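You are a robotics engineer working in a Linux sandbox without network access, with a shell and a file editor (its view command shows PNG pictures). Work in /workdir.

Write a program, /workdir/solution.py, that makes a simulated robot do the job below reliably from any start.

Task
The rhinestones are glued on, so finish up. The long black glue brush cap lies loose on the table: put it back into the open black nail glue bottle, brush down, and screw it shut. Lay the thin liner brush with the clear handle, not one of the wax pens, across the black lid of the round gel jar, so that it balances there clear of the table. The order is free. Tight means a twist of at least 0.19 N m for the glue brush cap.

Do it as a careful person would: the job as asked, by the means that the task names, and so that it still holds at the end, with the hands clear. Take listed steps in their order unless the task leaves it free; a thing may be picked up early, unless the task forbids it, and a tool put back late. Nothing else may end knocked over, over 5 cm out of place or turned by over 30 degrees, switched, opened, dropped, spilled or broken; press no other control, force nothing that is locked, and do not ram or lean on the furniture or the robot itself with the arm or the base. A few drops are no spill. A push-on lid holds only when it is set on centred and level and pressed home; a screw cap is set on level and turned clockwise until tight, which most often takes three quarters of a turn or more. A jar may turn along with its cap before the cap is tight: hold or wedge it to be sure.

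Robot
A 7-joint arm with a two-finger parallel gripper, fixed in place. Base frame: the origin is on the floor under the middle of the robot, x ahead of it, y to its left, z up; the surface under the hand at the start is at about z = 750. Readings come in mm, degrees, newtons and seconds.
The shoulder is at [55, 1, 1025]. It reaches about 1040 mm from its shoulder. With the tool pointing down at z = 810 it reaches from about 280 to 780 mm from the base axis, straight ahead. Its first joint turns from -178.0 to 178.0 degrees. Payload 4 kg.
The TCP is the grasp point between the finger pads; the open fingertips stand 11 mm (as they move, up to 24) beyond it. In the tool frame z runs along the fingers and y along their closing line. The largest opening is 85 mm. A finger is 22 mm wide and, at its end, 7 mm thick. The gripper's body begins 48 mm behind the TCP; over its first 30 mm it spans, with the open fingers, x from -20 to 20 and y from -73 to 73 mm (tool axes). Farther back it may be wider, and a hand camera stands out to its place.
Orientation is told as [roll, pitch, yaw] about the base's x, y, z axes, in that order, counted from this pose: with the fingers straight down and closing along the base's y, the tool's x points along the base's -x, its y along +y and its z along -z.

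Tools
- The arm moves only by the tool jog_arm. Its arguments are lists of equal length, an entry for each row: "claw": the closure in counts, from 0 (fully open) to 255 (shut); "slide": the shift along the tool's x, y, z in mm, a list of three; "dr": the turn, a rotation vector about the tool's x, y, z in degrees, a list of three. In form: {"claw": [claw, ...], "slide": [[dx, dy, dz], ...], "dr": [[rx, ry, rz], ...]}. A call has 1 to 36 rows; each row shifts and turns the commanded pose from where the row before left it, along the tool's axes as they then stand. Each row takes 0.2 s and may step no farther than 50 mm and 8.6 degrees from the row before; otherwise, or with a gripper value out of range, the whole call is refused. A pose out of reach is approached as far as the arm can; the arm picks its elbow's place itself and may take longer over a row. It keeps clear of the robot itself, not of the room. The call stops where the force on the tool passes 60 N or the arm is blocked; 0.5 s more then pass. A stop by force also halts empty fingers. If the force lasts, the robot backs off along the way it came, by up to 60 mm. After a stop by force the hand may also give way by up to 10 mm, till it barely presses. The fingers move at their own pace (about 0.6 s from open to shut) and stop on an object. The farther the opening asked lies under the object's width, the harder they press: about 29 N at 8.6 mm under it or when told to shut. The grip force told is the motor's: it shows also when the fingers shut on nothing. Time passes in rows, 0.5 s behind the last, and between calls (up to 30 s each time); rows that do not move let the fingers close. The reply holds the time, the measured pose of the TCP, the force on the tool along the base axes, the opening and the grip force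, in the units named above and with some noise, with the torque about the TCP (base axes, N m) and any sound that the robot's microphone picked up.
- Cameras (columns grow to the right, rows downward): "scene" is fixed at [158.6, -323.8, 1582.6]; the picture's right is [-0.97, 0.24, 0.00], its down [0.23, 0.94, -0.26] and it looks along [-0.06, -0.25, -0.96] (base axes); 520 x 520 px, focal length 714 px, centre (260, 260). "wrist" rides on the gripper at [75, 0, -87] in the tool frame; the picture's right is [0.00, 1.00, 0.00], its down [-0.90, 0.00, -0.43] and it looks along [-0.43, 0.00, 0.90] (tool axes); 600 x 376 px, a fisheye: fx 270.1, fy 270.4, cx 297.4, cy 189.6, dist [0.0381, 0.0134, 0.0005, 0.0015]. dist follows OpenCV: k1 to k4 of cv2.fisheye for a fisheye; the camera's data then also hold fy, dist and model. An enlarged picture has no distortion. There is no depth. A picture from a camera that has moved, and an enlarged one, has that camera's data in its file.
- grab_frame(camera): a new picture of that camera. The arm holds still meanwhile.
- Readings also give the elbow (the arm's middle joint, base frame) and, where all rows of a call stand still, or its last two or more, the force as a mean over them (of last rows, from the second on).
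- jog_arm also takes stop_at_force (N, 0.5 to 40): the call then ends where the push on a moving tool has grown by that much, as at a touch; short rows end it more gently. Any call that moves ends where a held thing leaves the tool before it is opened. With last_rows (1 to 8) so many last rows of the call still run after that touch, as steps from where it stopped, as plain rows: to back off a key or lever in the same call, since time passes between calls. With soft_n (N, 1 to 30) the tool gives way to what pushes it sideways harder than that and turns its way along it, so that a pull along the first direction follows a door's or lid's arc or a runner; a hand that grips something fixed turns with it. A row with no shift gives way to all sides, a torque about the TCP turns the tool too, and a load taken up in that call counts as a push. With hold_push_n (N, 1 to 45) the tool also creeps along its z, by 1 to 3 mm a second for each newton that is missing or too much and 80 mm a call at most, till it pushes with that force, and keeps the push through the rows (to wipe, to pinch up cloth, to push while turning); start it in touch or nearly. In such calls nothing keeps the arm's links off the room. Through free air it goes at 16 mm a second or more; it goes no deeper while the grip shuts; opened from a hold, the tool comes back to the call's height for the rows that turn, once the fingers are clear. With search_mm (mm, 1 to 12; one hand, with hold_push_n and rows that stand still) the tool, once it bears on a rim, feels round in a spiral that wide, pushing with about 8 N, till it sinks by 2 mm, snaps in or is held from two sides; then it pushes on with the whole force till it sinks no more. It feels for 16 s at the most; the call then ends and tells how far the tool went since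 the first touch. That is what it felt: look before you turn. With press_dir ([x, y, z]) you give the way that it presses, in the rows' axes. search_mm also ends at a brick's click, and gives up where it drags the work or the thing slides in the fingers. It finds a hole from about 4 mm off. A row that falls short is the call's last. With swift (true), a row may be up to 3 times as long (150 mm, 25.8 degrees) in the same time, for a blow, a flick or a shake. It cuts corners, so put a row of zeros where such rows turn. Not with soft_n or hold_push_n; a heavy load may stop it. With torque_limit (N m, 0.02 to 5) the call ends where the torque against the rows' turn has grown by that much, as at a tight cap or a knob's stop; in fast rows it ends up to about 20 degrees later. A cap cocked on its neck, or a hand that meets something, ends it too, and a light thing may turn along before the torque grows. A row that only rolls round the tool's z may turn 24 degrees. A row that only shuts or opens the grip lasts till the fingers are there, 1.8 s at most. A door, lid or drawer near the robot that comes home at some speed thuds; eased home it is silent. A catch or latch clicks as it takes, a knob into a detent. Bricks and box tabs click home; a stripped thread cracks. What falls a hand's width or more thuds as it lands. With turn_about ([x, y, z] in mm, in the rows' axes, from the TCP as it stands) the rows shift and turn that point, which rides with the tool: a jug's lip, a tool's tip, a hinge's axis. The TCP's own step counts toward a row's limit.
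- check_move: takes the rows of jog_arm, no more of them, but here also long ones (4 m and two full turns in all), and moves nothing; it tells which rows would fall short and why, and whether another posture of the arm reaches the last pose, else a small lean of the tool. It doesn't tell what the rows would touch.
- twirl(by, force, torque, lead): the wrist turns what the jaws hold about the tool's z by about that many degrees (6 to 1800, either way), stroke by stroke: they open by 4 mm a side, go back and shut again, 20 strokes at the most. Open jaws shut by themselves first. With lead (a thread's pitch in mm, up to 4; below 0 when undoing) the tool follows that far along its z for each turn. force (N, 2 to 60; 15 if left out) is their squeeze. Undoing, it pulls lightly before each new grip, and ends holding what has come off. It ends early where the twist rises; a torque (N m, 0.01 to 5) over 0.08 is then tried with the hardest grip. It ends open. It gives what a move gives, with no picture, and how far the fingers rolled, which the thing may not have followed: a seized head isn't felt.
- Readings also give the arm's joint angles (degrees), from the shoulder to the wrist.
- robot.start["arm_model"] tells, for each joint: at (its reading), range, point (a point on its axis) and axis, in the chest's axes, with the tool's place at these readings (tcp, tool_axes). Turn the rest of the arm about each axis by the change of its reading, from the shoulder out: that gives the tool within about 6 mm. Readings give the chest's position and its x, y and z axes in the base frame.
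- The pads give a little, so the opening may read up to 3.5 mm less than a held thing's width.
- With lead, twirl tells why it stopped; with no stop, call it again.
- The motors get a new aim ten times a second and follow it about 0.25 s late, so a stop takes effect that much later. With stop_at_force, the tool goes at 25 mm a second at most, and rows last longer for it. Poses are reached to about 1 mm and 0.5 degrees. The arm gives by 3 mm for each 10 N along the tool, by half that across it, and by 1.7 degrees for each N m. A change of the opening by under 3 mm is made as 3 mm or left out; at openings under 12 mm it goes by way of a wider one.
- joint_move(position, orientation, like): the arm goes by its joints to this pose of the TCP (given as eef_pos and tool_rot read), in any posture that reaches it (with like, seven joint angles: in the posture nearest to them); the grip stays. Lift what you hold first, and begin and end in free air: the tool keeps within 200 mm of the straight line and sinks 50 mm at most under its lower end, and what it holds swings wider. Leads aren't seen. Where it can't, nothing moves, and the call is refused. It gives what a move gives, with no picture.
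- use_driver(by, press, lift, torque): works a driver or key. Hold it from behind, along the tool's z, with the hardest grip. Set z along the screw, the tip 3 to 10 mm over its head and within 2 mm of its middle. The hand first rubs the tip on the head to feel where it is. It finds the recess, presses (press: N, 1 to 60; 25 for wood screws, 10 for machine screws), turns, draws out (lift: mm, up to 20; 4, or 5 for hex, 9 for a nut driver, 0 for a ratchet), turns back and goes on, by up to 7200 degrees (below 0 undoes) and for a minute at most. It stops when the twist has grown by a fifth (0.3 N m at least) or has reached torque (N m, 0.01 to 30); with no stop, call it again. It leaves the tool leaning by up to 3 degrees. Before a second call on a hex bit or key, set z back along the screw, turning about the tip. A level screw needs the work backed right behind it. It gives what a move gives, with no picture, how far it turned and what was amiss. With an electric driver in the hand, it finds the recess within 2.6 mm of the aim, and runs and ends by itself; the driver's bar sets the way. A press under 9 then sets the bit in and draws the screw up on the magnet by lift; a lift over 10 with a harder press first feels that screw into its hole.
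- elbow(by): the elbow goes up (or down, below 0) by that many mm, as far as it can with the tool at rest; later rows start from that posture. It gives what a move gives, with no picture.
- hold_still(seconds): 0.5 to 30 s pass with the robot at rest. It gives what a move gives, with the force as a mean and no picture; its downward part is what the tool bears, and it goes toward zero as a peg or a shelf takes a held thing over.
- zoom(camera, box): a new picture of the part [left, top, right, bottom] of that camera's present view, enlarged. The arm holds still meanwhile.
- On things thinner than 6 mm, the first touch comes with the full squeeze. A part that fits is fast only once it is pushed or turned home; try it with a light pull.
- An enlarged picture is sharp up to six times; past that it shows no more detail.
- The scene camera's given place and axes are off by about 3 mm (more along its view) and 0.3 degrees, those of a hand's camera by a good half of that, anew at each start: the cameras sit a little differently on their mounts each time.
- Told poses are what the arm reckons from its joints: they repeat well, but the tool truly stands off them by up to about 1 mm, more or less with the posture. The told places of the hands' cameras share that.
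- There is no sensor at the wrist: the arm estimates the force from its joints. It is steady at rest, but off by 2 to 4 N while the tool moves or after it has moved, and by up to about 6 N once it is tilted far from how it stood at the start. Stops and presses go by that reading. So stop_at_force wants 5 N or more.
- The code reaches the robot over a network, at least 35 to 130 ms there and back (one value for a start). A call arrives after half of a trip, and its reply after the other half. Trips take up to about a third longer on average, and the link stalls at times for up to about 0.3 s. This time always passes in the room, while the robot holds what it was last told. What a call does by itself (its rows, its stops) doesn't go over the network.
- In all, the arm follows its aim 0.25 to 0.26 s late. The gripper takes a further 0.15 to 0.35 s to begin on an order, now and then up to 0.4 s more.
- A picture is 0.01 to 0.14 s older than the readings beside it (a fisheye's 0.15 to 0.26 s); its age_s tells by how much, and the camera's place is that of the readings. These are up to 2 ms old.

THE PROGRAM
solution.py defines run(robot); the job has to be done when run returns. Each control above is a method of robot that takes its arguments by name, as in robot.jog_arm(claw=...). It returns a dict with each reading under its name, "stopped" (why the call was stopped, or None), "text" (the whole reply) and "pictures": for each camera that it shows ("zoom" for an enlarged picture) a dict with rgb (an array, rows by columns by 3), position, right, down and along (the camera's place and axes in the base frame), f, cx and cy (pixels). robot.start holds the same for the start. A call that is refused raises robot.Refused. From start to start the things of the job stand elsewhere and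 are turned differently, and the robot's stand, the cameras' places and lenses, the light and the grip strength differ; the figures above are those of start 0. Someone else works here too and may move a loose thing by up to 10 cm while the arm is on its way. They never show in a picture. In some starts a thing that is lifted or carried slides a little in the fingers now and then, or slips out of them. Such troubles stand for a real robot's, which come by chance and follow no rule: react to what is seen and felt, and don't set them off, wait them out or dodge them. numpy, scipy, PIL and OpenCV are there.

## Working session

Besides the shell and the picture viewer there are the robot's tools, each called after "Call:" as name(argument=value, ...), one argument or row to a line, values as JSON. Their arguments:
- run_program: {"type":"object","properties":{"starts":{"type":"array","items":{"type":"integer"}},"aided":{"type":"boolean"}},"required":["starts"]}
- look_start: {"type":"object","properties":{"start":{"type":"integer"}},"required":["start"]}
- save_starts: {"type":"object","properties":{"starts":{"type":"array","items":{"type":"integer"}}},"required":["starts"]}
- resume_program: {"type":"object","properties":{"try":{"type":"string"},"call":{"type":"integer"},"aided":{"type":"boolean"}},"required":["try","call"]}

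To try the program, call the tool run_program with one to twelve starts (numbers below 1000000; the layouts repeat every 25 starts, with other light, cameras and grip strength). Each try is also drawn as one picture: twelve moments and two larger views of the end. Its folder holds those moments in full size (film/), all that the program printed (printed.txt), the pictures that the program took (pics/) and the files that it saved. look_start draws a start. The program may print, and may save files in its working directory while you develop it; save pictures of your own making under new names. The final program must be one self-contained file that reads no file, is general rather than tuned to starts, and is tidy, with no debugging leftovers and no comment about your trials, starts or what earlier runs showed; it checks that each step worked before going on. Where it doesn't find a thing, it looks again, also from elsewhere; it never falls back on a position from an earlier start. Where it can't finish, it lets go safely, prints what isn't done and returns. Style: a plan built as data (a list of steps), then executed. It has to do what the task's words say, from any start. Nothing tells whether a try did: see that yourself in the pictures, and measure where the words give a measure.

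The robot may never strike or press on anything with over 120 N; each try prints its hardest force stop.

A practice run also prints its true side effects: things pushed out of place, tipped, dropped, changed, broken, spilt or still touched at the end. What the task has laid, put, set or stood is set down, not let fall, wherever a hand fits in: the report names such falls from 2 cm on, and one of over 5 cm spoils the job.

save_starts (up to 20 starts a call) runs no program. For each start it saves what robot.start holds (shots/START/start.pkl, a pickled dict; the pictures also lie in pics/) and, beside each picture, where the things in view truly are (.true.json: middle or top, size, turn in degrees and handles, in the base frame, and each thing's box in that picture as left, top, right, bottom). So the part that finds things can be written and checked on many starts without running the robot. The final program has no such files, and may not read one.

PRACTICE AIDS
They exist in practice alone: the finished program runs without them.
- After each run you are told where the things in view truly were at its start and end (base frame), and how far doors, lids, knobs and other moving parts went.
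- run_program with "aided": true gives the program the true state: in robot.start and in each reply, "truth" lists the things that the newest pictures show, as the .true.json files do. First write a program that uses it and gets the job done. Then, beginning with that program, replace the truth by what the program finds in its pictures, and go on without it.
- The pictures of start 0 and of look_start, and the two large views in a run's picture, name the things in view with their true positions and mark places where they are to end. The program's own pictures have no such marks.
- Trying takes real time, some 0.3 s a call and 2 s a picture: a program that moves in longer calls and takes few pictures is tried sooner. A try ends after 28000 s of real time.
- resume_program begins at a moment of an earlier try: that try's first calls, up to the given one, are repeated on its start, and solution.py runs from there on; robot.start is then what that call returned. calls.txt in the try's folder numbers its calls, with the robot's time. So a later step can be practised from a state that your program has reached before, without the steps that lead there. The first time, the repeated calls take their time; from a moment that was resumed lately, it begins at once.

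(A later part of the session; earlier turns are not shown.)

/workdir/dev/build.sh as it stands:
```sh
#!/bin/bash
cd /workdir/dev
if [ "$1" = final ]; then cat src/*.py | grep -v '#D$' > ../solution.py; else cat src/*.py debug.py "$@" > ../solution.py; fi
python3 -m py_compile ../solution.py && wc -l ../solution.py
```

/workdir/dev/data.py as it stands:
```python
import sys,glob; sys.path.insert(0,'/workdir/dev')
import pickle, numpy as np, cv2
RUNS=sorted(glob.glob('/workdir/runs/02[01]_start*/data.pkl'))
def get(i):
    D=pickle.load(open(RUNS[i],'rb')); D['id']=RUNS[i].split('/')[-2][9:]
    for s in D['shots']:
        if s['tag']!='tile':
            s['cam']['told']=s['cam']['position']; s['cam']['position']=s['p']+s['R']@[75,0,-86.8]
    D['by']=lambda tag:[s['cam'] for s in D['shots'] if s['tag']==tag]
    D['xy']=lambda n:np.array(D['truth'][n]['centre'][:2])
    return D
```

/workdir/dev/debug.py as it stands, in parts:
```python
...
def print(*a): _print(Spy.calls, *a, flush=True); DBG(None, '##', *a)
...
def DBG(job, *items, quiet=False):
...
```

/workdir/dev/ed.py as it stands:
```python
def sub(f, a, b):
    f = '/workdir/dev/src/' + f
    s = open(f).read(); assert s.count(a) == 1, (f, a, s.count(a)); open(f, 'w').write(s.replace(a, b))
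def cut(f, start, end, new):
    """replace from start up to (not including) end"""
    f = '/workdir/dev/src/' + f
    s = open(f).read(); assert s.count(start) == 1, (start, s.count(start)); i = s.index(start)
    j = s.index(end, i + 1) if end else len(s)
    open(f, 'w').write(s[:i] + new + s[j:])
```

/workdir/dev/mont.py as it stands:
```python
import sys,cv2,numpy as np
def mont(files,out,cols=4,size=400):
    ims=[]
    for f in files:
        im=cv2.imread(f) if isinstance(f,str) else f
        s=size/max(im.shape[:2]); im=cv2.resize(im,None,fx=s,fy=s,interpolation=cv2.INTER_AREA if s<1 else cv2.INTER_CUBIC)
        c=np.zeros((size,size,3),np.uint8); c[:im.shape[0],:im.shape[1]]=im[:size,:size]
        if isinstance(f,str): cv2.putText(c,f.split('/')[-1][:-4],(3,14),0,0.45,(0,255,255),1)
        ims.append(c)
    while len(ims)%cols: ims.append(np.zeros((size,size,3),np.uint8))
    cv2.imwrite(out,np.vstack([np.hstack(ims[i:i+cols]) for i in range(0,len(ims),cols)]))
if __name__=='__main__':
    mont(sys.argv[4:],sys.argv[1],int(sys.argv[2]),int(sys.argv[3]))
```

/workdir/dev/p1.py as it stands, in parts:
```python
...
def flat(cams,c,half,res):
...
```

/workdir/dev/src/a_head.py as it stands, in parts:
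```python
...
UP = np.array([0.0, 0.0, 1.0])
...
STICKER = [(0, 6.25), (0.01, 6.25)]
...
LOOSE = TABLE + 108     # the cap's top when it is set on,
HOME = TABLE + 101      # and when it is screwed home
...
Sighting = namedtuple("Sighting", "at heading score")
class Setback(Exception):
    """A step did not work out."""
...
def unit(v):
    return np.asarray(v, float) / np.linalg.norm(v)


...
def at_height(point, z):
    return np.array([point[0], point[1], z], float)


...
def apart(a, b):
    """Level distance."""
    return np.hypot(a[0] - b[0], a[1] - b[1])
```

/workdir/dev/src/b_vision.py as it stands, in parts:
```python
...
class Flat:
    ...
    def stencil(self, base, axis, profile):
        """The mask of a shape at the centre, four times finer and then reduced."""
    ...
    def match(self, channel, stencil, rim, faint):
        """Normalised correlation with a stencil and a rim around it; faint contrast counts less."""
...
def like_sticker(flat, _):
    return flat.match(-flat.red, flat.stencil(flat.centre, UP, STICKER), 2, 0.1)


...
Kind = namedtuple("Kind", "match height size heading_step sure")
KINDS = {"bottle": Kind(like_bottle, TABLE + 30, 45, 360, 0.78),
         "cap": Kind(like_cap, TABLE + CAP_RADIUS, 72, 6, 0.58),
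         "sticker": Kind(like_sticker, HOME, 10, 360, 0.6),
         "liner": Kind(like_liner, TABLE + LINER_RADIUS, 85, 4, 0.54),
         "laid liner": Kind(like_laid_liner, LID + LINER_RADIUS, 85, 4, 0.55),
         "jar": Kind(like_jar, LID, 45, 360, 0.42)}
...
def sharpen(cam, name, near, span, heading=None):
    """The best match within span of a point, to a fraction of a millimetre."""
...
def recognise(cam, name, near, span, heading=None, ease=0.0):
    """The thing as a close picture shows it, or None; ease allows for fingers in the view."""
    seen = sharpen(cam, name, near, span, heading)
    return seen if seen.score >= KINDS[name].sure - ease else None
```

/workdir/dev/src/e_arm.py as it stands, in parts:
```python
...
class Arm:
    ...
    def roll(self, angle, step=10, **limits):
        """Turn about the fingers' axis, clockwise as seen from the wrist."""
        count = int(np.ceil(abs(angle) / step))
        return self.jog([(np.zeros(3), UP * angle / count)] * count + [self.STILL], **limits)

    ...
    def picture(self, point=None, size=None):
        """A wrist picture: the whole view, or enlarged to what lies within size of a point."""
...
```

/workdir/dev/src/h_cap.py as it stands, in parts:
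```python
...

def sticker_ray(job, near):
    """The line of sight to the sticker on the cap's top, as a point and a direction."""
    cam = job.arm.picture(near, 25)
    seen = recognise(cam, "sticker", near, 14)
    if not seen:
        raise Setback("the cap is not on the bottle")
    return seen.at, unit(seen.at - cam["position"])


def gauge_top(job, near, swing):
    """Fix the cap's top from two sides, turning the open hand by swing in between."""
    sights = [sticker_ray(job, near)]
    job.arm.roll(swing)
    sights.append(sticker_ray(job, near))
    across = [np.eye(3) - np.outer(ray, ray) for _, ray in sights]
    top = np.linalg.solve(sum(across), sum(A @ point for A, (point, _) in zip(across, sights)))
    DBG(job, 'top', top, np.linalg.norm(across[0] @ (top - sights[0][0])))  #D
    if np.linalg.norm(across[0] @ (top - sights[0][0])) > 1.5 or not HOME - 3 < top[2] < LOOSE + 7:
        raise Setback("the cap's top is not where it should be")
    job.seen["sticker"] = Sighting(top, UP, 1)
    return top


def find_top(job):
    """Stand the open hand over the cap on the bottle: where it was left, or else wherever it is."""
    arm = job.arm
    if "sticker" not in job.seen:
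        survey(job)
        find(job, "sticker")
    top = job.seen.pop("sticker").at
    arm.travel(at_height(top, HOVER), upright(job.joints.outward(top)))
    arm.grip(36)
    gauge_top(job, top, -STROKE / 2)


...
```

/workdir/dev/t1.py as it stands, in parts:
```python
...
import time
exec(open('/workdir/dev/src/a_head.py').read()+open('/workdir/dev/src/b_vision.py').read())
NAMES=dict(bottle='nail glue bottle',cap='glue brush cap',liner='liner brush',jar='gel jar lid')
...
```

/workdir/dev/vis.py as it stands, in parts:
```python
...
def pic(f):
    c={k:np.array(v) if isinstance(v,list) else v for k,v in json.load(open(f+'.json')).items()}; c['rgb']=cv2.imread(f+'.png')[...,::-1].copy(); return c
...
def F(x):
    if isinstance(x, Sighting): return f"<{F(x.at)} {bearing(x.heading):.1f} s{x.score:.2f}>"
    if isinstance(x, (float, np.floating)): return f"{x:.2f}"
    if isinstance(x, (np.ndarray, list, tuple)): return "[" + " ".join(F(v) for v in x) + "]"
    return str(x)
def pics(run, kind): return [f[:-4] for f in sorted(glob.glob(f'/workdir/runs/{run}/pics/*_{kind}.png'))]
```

View /workdir/dev/m.png

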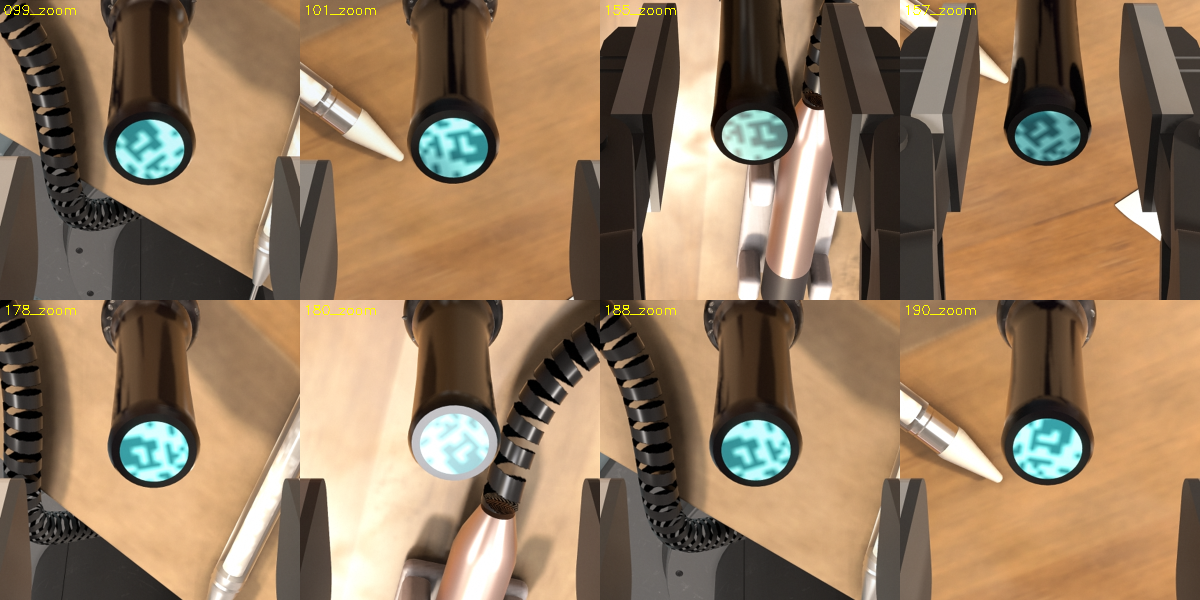

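```bash
cd /workdir/dev; cat > t30.py <<'EOF'
from vis import *
import re, vis
def variant(faint):
    return lambda flat,_: flat.match(-flat.red, flat.stencil(flat.centre, UP, STICKER), 2, faint)
for run in sorted(glob.glob('/workdir/runs/03[34]_start*')):
    L=open(run+'/log.txt').read()
    tops=[np.array([float(x) for x in m.split()]) for m in re.findall(r' top \[([^\]]*)\]',L)]
    out={0.1:[],0.04:[]}
    for f in pics(run.split('/')[-1],'zoom'):
        c=pic(f)
        d=tops[-1]-c['position']
        if abs(apart(d,[0,0])-75)>9 or -d[2]>175: continue
        for faint in out:
            KINDS['sticker']=KINDS['sticker']._replace(match=variant(faint))
            out[faint].append(sharpen(c,'sticker',at_height(tops[-1],HOME+1),14).score)
    print(run[-8:],*[F(sorted(v)[:4]) for v in out.values()], len(out[0.1]))
EOF
python3 t30.py
```

```text
_start18 [0.22 0.23 0.31 0.36] [0.31 0.31 0.41 0.48] 17
_start19 [0.06 0.32 0.37 0.85] [0.14 0.38 0.50 0.88] 21
_start21 [0.08 0.22 0.31 0.36] [0.18 0.27 0.44 0.50] 17
3_start4 [0.28 0.28 0.31 0.87] [0.41 0.43 0.43 0.90] 15
3_start5 [0.38 0.39 0.41 0.81] [0.49 0.49 0.50 0.87] 15
_start60 [0.07 0.29 0.36 0.55] [0.16 0.42 0.42 0.57] 16
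_start61 [0.15 0.22 0.32 0.66] [0.22 0.30 0.42 0.77] 15
_start62 [0.10 0.15 0.28 0.83] [0.23 0.25 0.39 0.86] 15
_start63 [0.13 0.14 0.36 0.41] [0.24 0.25 0.49 0.51] 17
_start65 [0.27 0.30 0.32 0.85] [0.38 0.41 0.43 0.88] 15
_start66 [0.16 0.27 0.37 0.84] [0.13 0.26 0.50 0.87] 15
_start67 [0.19 0.21 0.29 0.30] [0.27 0.31 0.36 0.39] 26
_start70 [0.26 0.28 0.28 0.60] [0.36 0.36 0.39 0.72] 15
_start72 [0.10 0.29 0.37 0.37] [0.22 0.40 0.47 0.47] 15
_start73 [0.10 0.34 0.41 0.76] [0.23 0.45 0.50 0.84] 15
_start74 [0.02 0.33 0.41 0.73] [0.04 0.46 0.51 0.82] 15
```

```bash
cd /workdir/dev; cat > t30.py <<'EOF'
from vis import *
import re, vis
def variant(faint):
    return lambda flat,_: flat.match(-flat.red, flat.stencil(flat.centre, UP, STICKER), 2, faint)
low=[]
for run in sorted(glob.glob('/workdir/runs/03[34]_start*')):
    L=open(run+'/log.txt').read()
    tops=[np.array([float(x) for x in m.split()]) for m in re.findall(r' top \[([^\]]*)\]',L)]
    out={0.1:[],0.04:[]}
    for f in pics(run.split('/')[-1],'zoom'):
        c=pic(f)
        d=tops[-1]-c['position']
        if abs(apart(d,[0,0])-75)>9 or not 60<-d[2]<145 or int(f.split('/')[-1][:3])<75 or c['along'][2]>-0.8: continue
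        for faint in out:
            KINDS['sticker']=KINDS['sticker']._replace(match=variant(faint))
            out[faint].append(sharpen(c,'sticker',at_height(tops[-1],HOME+1),14).score)
        if out[0.1][-1]<0.78: low.append(f+'.png'); print(f[-30:],F(out[0.1][-1]),F(out[0.04][-1]))
    print(run[-8:],*[F(sorted(v)[:4]) for v in out.values()], len(out[0.1]))
mont(low,'m.png',5,240)
EOF
python3 t30.py
```

```text
runs/033_start18/pics/144_zoom 0.77 0.82
runs/033_start18/pics/187_zoom 0.72 0.82
_start18 [0.72 0.77 0.79 0.83] [0.82 0.82 0.83 0.84] 12
_start19 [0.85 0.86 0.86 0.88] [0.88 0.90 0.90 0.90] 18
_start21 [0.80 0.85 0.86 0.87] [0.87 0.87 0.88 0.89] 12
3_start4 [0.87 0.88 0.88 0.88] [0.90 0.91 0.91 0.91] 12
3_start5 [0.81 0.85 0.86 0.86] [0.87 0.87 0.88 0.88] 12
runs/034_start60/pics/166_zoom 0.76 0.84
_start60 [0.76 0.81 0.82 0.82] [0.83 0.84 0.84 0.86] 12
runs/034_start61/pics/130_zoom 0.78 0.82
runs/034_start61/pics/144_zoom 0.77 0.81
runs/034_start61/pics/172_zoom 0.66 0.77
_start61 [0.66 0.77 0.78 0.81] [0.77 0.81 0.82 0.84] 12
_start62 [0.83 0.84 0.87 0.87] [0.86 0.87 0.89 0.90] 12
runs/034_start63/pics/179_zoom 0.73 0.81
_start63 [0.73 0.85 0.85 0.87] [0.81 0.87 0.89 0.89] 12
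_start65 [0.85 0.87 0.87 0.90] [0.88 0.90 0.92 0.92] 12
_start66 [0.84 0.85 0.85 0.85] [0.87 0.87 0.87 0.87] 12
runs/034_start67/pics/128_zoom 0.78 0.84
runs/034_start67/pics/142_zoom 0.77 0.83
runs/034_start67/pics/155_zoom 0.78 0.83
runs/034_start67/pics/178_zoom 0.77 0.79
runs/034_start67/pics/180_zoom 0.58 0.69
runs/034_start67/pics/200_zoom 0.76 0.83
runs/034_start67/pics/225_zoom 0.64 0.76
_start67 [0.58 0.64 0.76 0.77] [0.69 0.76 0.79 0.81] 18
runs/034_start70/pics/094_zoom 0.78 0.80
runs/034_start70/pics/108_zoom 0.60 0.74
runs/034_start70/pics/122_zoom 0.62 0.74
runs/034_start70/pics/136_zoom 0.64 0.74
runs/034_start70/pics/150_zoom 0.61 0.72
runs/034_start70/pics/175_zoom 0.77 0.79
runs/034_start70/pics/177_zoom 0.71 0.81
_start70 [0.60 0.61 0.62 0.64] [0.72 0.74 0.74 0.74] 12
_start72 [0.80 0.82 0.83 0.85] [0.82 0.86 0.86 0.87] 10
runs/034_start73/pics/163_zoom 0.76 0.84
_start73 [0.76 0.87 0.88 0.89] [0.84 0.90 0.91 0.91] 12
runs/034_start74/pics/184_zoom 0.73 0.82
_start74 [0.73 0.85 0.86 0.87] [0.82 0.89 0.89 0.89] 12
```

View /workdir/dev/m.png

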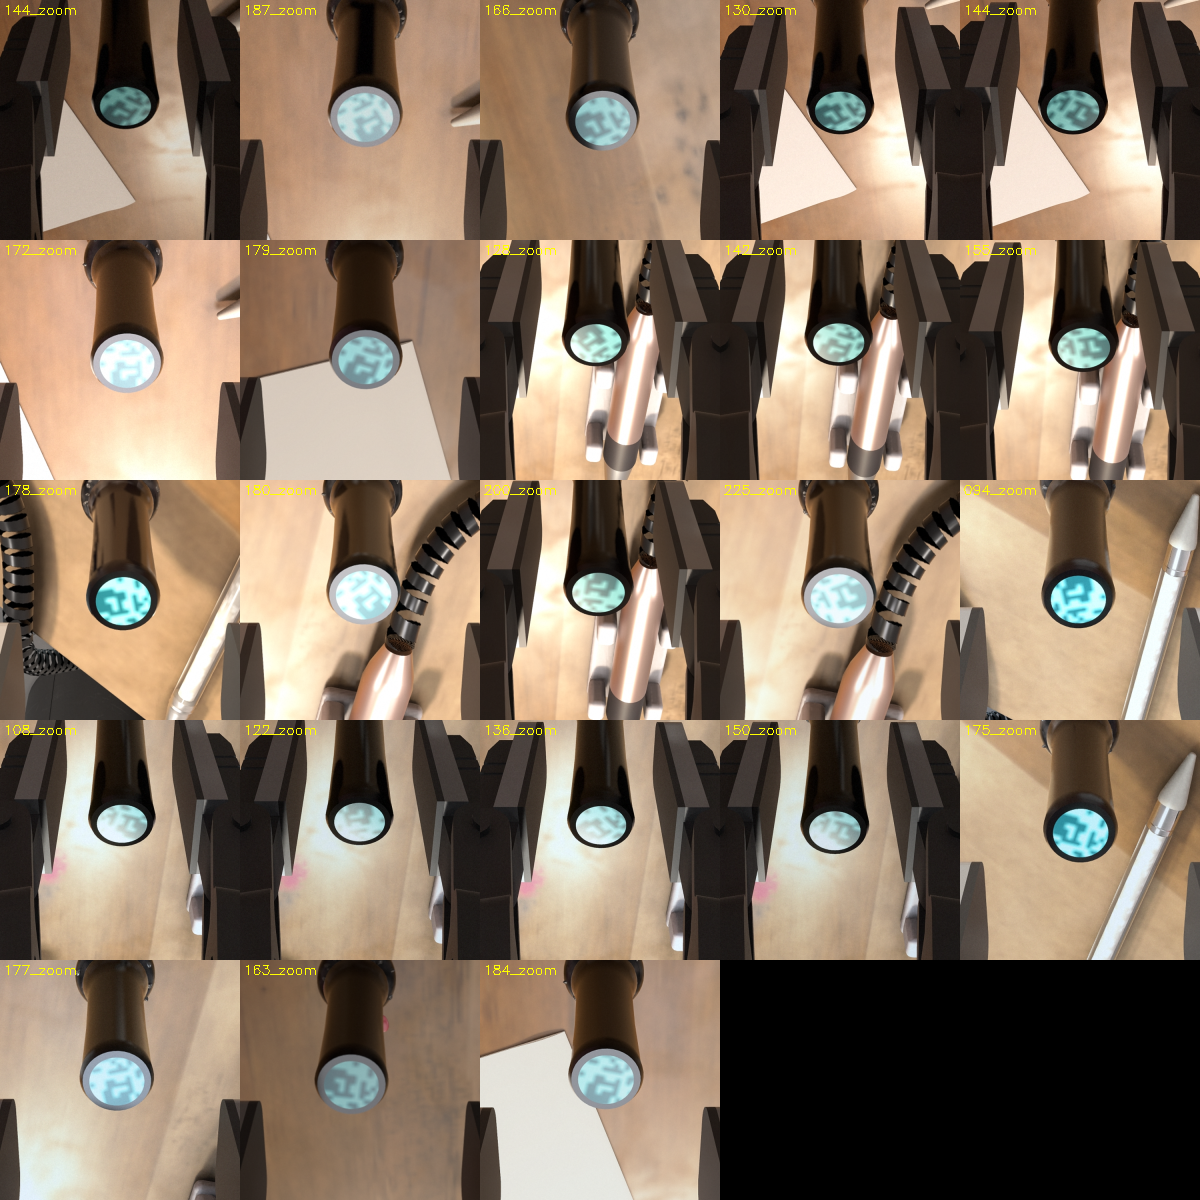

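```bash
cd /workdir/dev; cat > t30.py <<'EOF'
from vis import *
import re, vis
def variant(w,faint,rim=2):
    return lambda flat,_: flat.match(w*flat.light-flat.red, flat.stencil(flat.centre, UP, STICKER), rim, faint)
def both(faint):
    def f(flat,_):
        st=flat.stencil(flat.centre, UP, STICKER)
        a=flat.match(-flat.red, st, 2, faint); b=flat.match(flat.light, st, 1.2, 0.1)
        return 0.6*a+0.4*b
    return f
V={'old':variant(0,.1),'f.04':variant(0,.04),'w.1':variant(.1,.05),'w.1r1.3':variant(.1,.05,1.3),'w.2r1.3':variant(.2,.05,1.3),'both':both(.04)}
true={k:[] for k in V}; false={k:[] for k in V}; off={k:[] for k in V}
for run in sorted(glob.glob('/workdir/runs/03[34]_start*')):
    L=open(run+'/log.txt').read()
    tops=[np.array([float(x) for x in m.split()]) for m in re.findall(r' top \[([^\]]*)\]',L)]
    for f in pics(run.split('/')[-1],'zoom'):
        c=pic(f)
        d=tops[-1]-c['position']
        is_=not(abs(apart(d,[0,0])-75)>9 or not 60<-d[2]<145 or int(f.split('/')[-1][:3])<75 or c['along'][2]>-0.8)
        if not is_ and c['along'][2]>-0.8: continue
        ref=None
        for k in V:
            KINDS['sticker']=KINDS['sticker']._replace(match=V[k])
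            if is_:
                s=sharpen(c,'sticker',at_height(tops[-1],HOME+1),14); true[k].append(s.score)
                ref=s.at if ref is None else ref
                off[k].append(apart(s.at,ref))
            else:
                false[k].append(sharpen(c,'sticker',c['position']+c['along']*(HOME-c['position'][2])/c['along'][2],14).score)
for k in V: print(k,F(sorted(true[k])[:8]),F(np.median(true[k])),F(sorted(false[k])[-8:]),F(sorted(off[k])[-3:]))
EOF
python3 t30.py
```

```text
old [0.58 0.60 0.61 0.62 0.64 0.64 0.66 0.71] 0.87 [0.42 0.43 0.46 0.48 0.49 0.49 0.49 0.50] [0.00 0.00 0.00]
f.04 [0.69 0.72 0.74 0.74 0.74 0.76 0.77 0.79] 0.90 [0.52 0.54 0.56 0.65 0.66 0.66 0.67 0.68] [0.67 0.89 0.89]
w.1 [0.70 0.72 0.73 0.75 0.75 0.75 0.75 0.76] 0.91 [0.51 0.52 0.53 0.54 0.55 0.56 0.58 0.59] [0.94 0.98 1.00]
w.1r1.3 [0.67 0.70 0.73 0.74 0.75 0.75 0.75 0.75] 0.88 [0.48 0.50 0.50 0.51 0.51 0.52 0.55 0.56] [0.58 0.89 0.92]
w.2r1.3 [0.69 0.70 0.71 0.72 0.72 0.72 0.74 0.75] 0.88 [0.48 0.49 0.49 0.51 0.56 0.59 0.61 0.61] [0.80 0.94 1.08]
both [0.64 0.68 0.68 0.70 0.70 0.70 0.70 0.70] 0.83 [0.41 0.42 0.42 0.44 0.48 0.51 0.54 0.54] [0.85 0.92 1.17]
```

```bash
cd /workdir/dev; python3 - <<'EOF'
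from ed import *
sub('b_vision.py', '''    return flat.match(-flat.red, flat.stencil(flat.centre, UP, STICKER), 2, 0.1)''',
'''    """A bright turquoise disc on the cap's black top."""
    return flat.match(0.1 * flat.light - flat.red, flat.stencil(flat.centre, UP, STICKER), 2, 0.05)''')
sub('b_vision.py', 'Kind(like_sticker, HOME, 10, 360, 0.6)', 'Kind(like_sticker, HOME, 10, 360, 0.66)')
cut('h_cap.py', 'def sticker_ray(job, near):', 'def find_top(job):', '''def gauge_top(job, near, swing):
    """Fix the cap's top from two sides, turning the open hand by swing; glare calls for a third."""
    sights = []
    for angle in (0, swing, -swing / 2):
        if len(sights) == 2:
            break
        if angle:
            job.arm.roll(angle)
        cam = job.arm.picture(near, 25)
        seen = recognise(cam, "sticker", near, 14, ease=0.08)
        if seen:
            ray = unit(seen.at - cam["position"])
            sights.append((np.eye(3) - np.outer(ray, ray), seen.at))
    if len(sights) < 2:
        raise Setback("the cap is not on the bottle")
    top = np.linalg.solve(sum(across for across, _ in sights), sum(across @ at for across, at in sights))
    miss = max(np.linalg.norm(across @ (top - at)) for across, at in sights)
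    DBG(job, 'top', top, miss)  #D
    if miss > 1.5 or not HOME - 3 < top[2] < LOOSE + 7:
        raise Setback("the cap's top is not where it should be")
    job.seen["sticker"] = Sighting(top, UP, 1)
    return top


''')
EOF
./build.sh
```

```text
1397 ../solution.py
```

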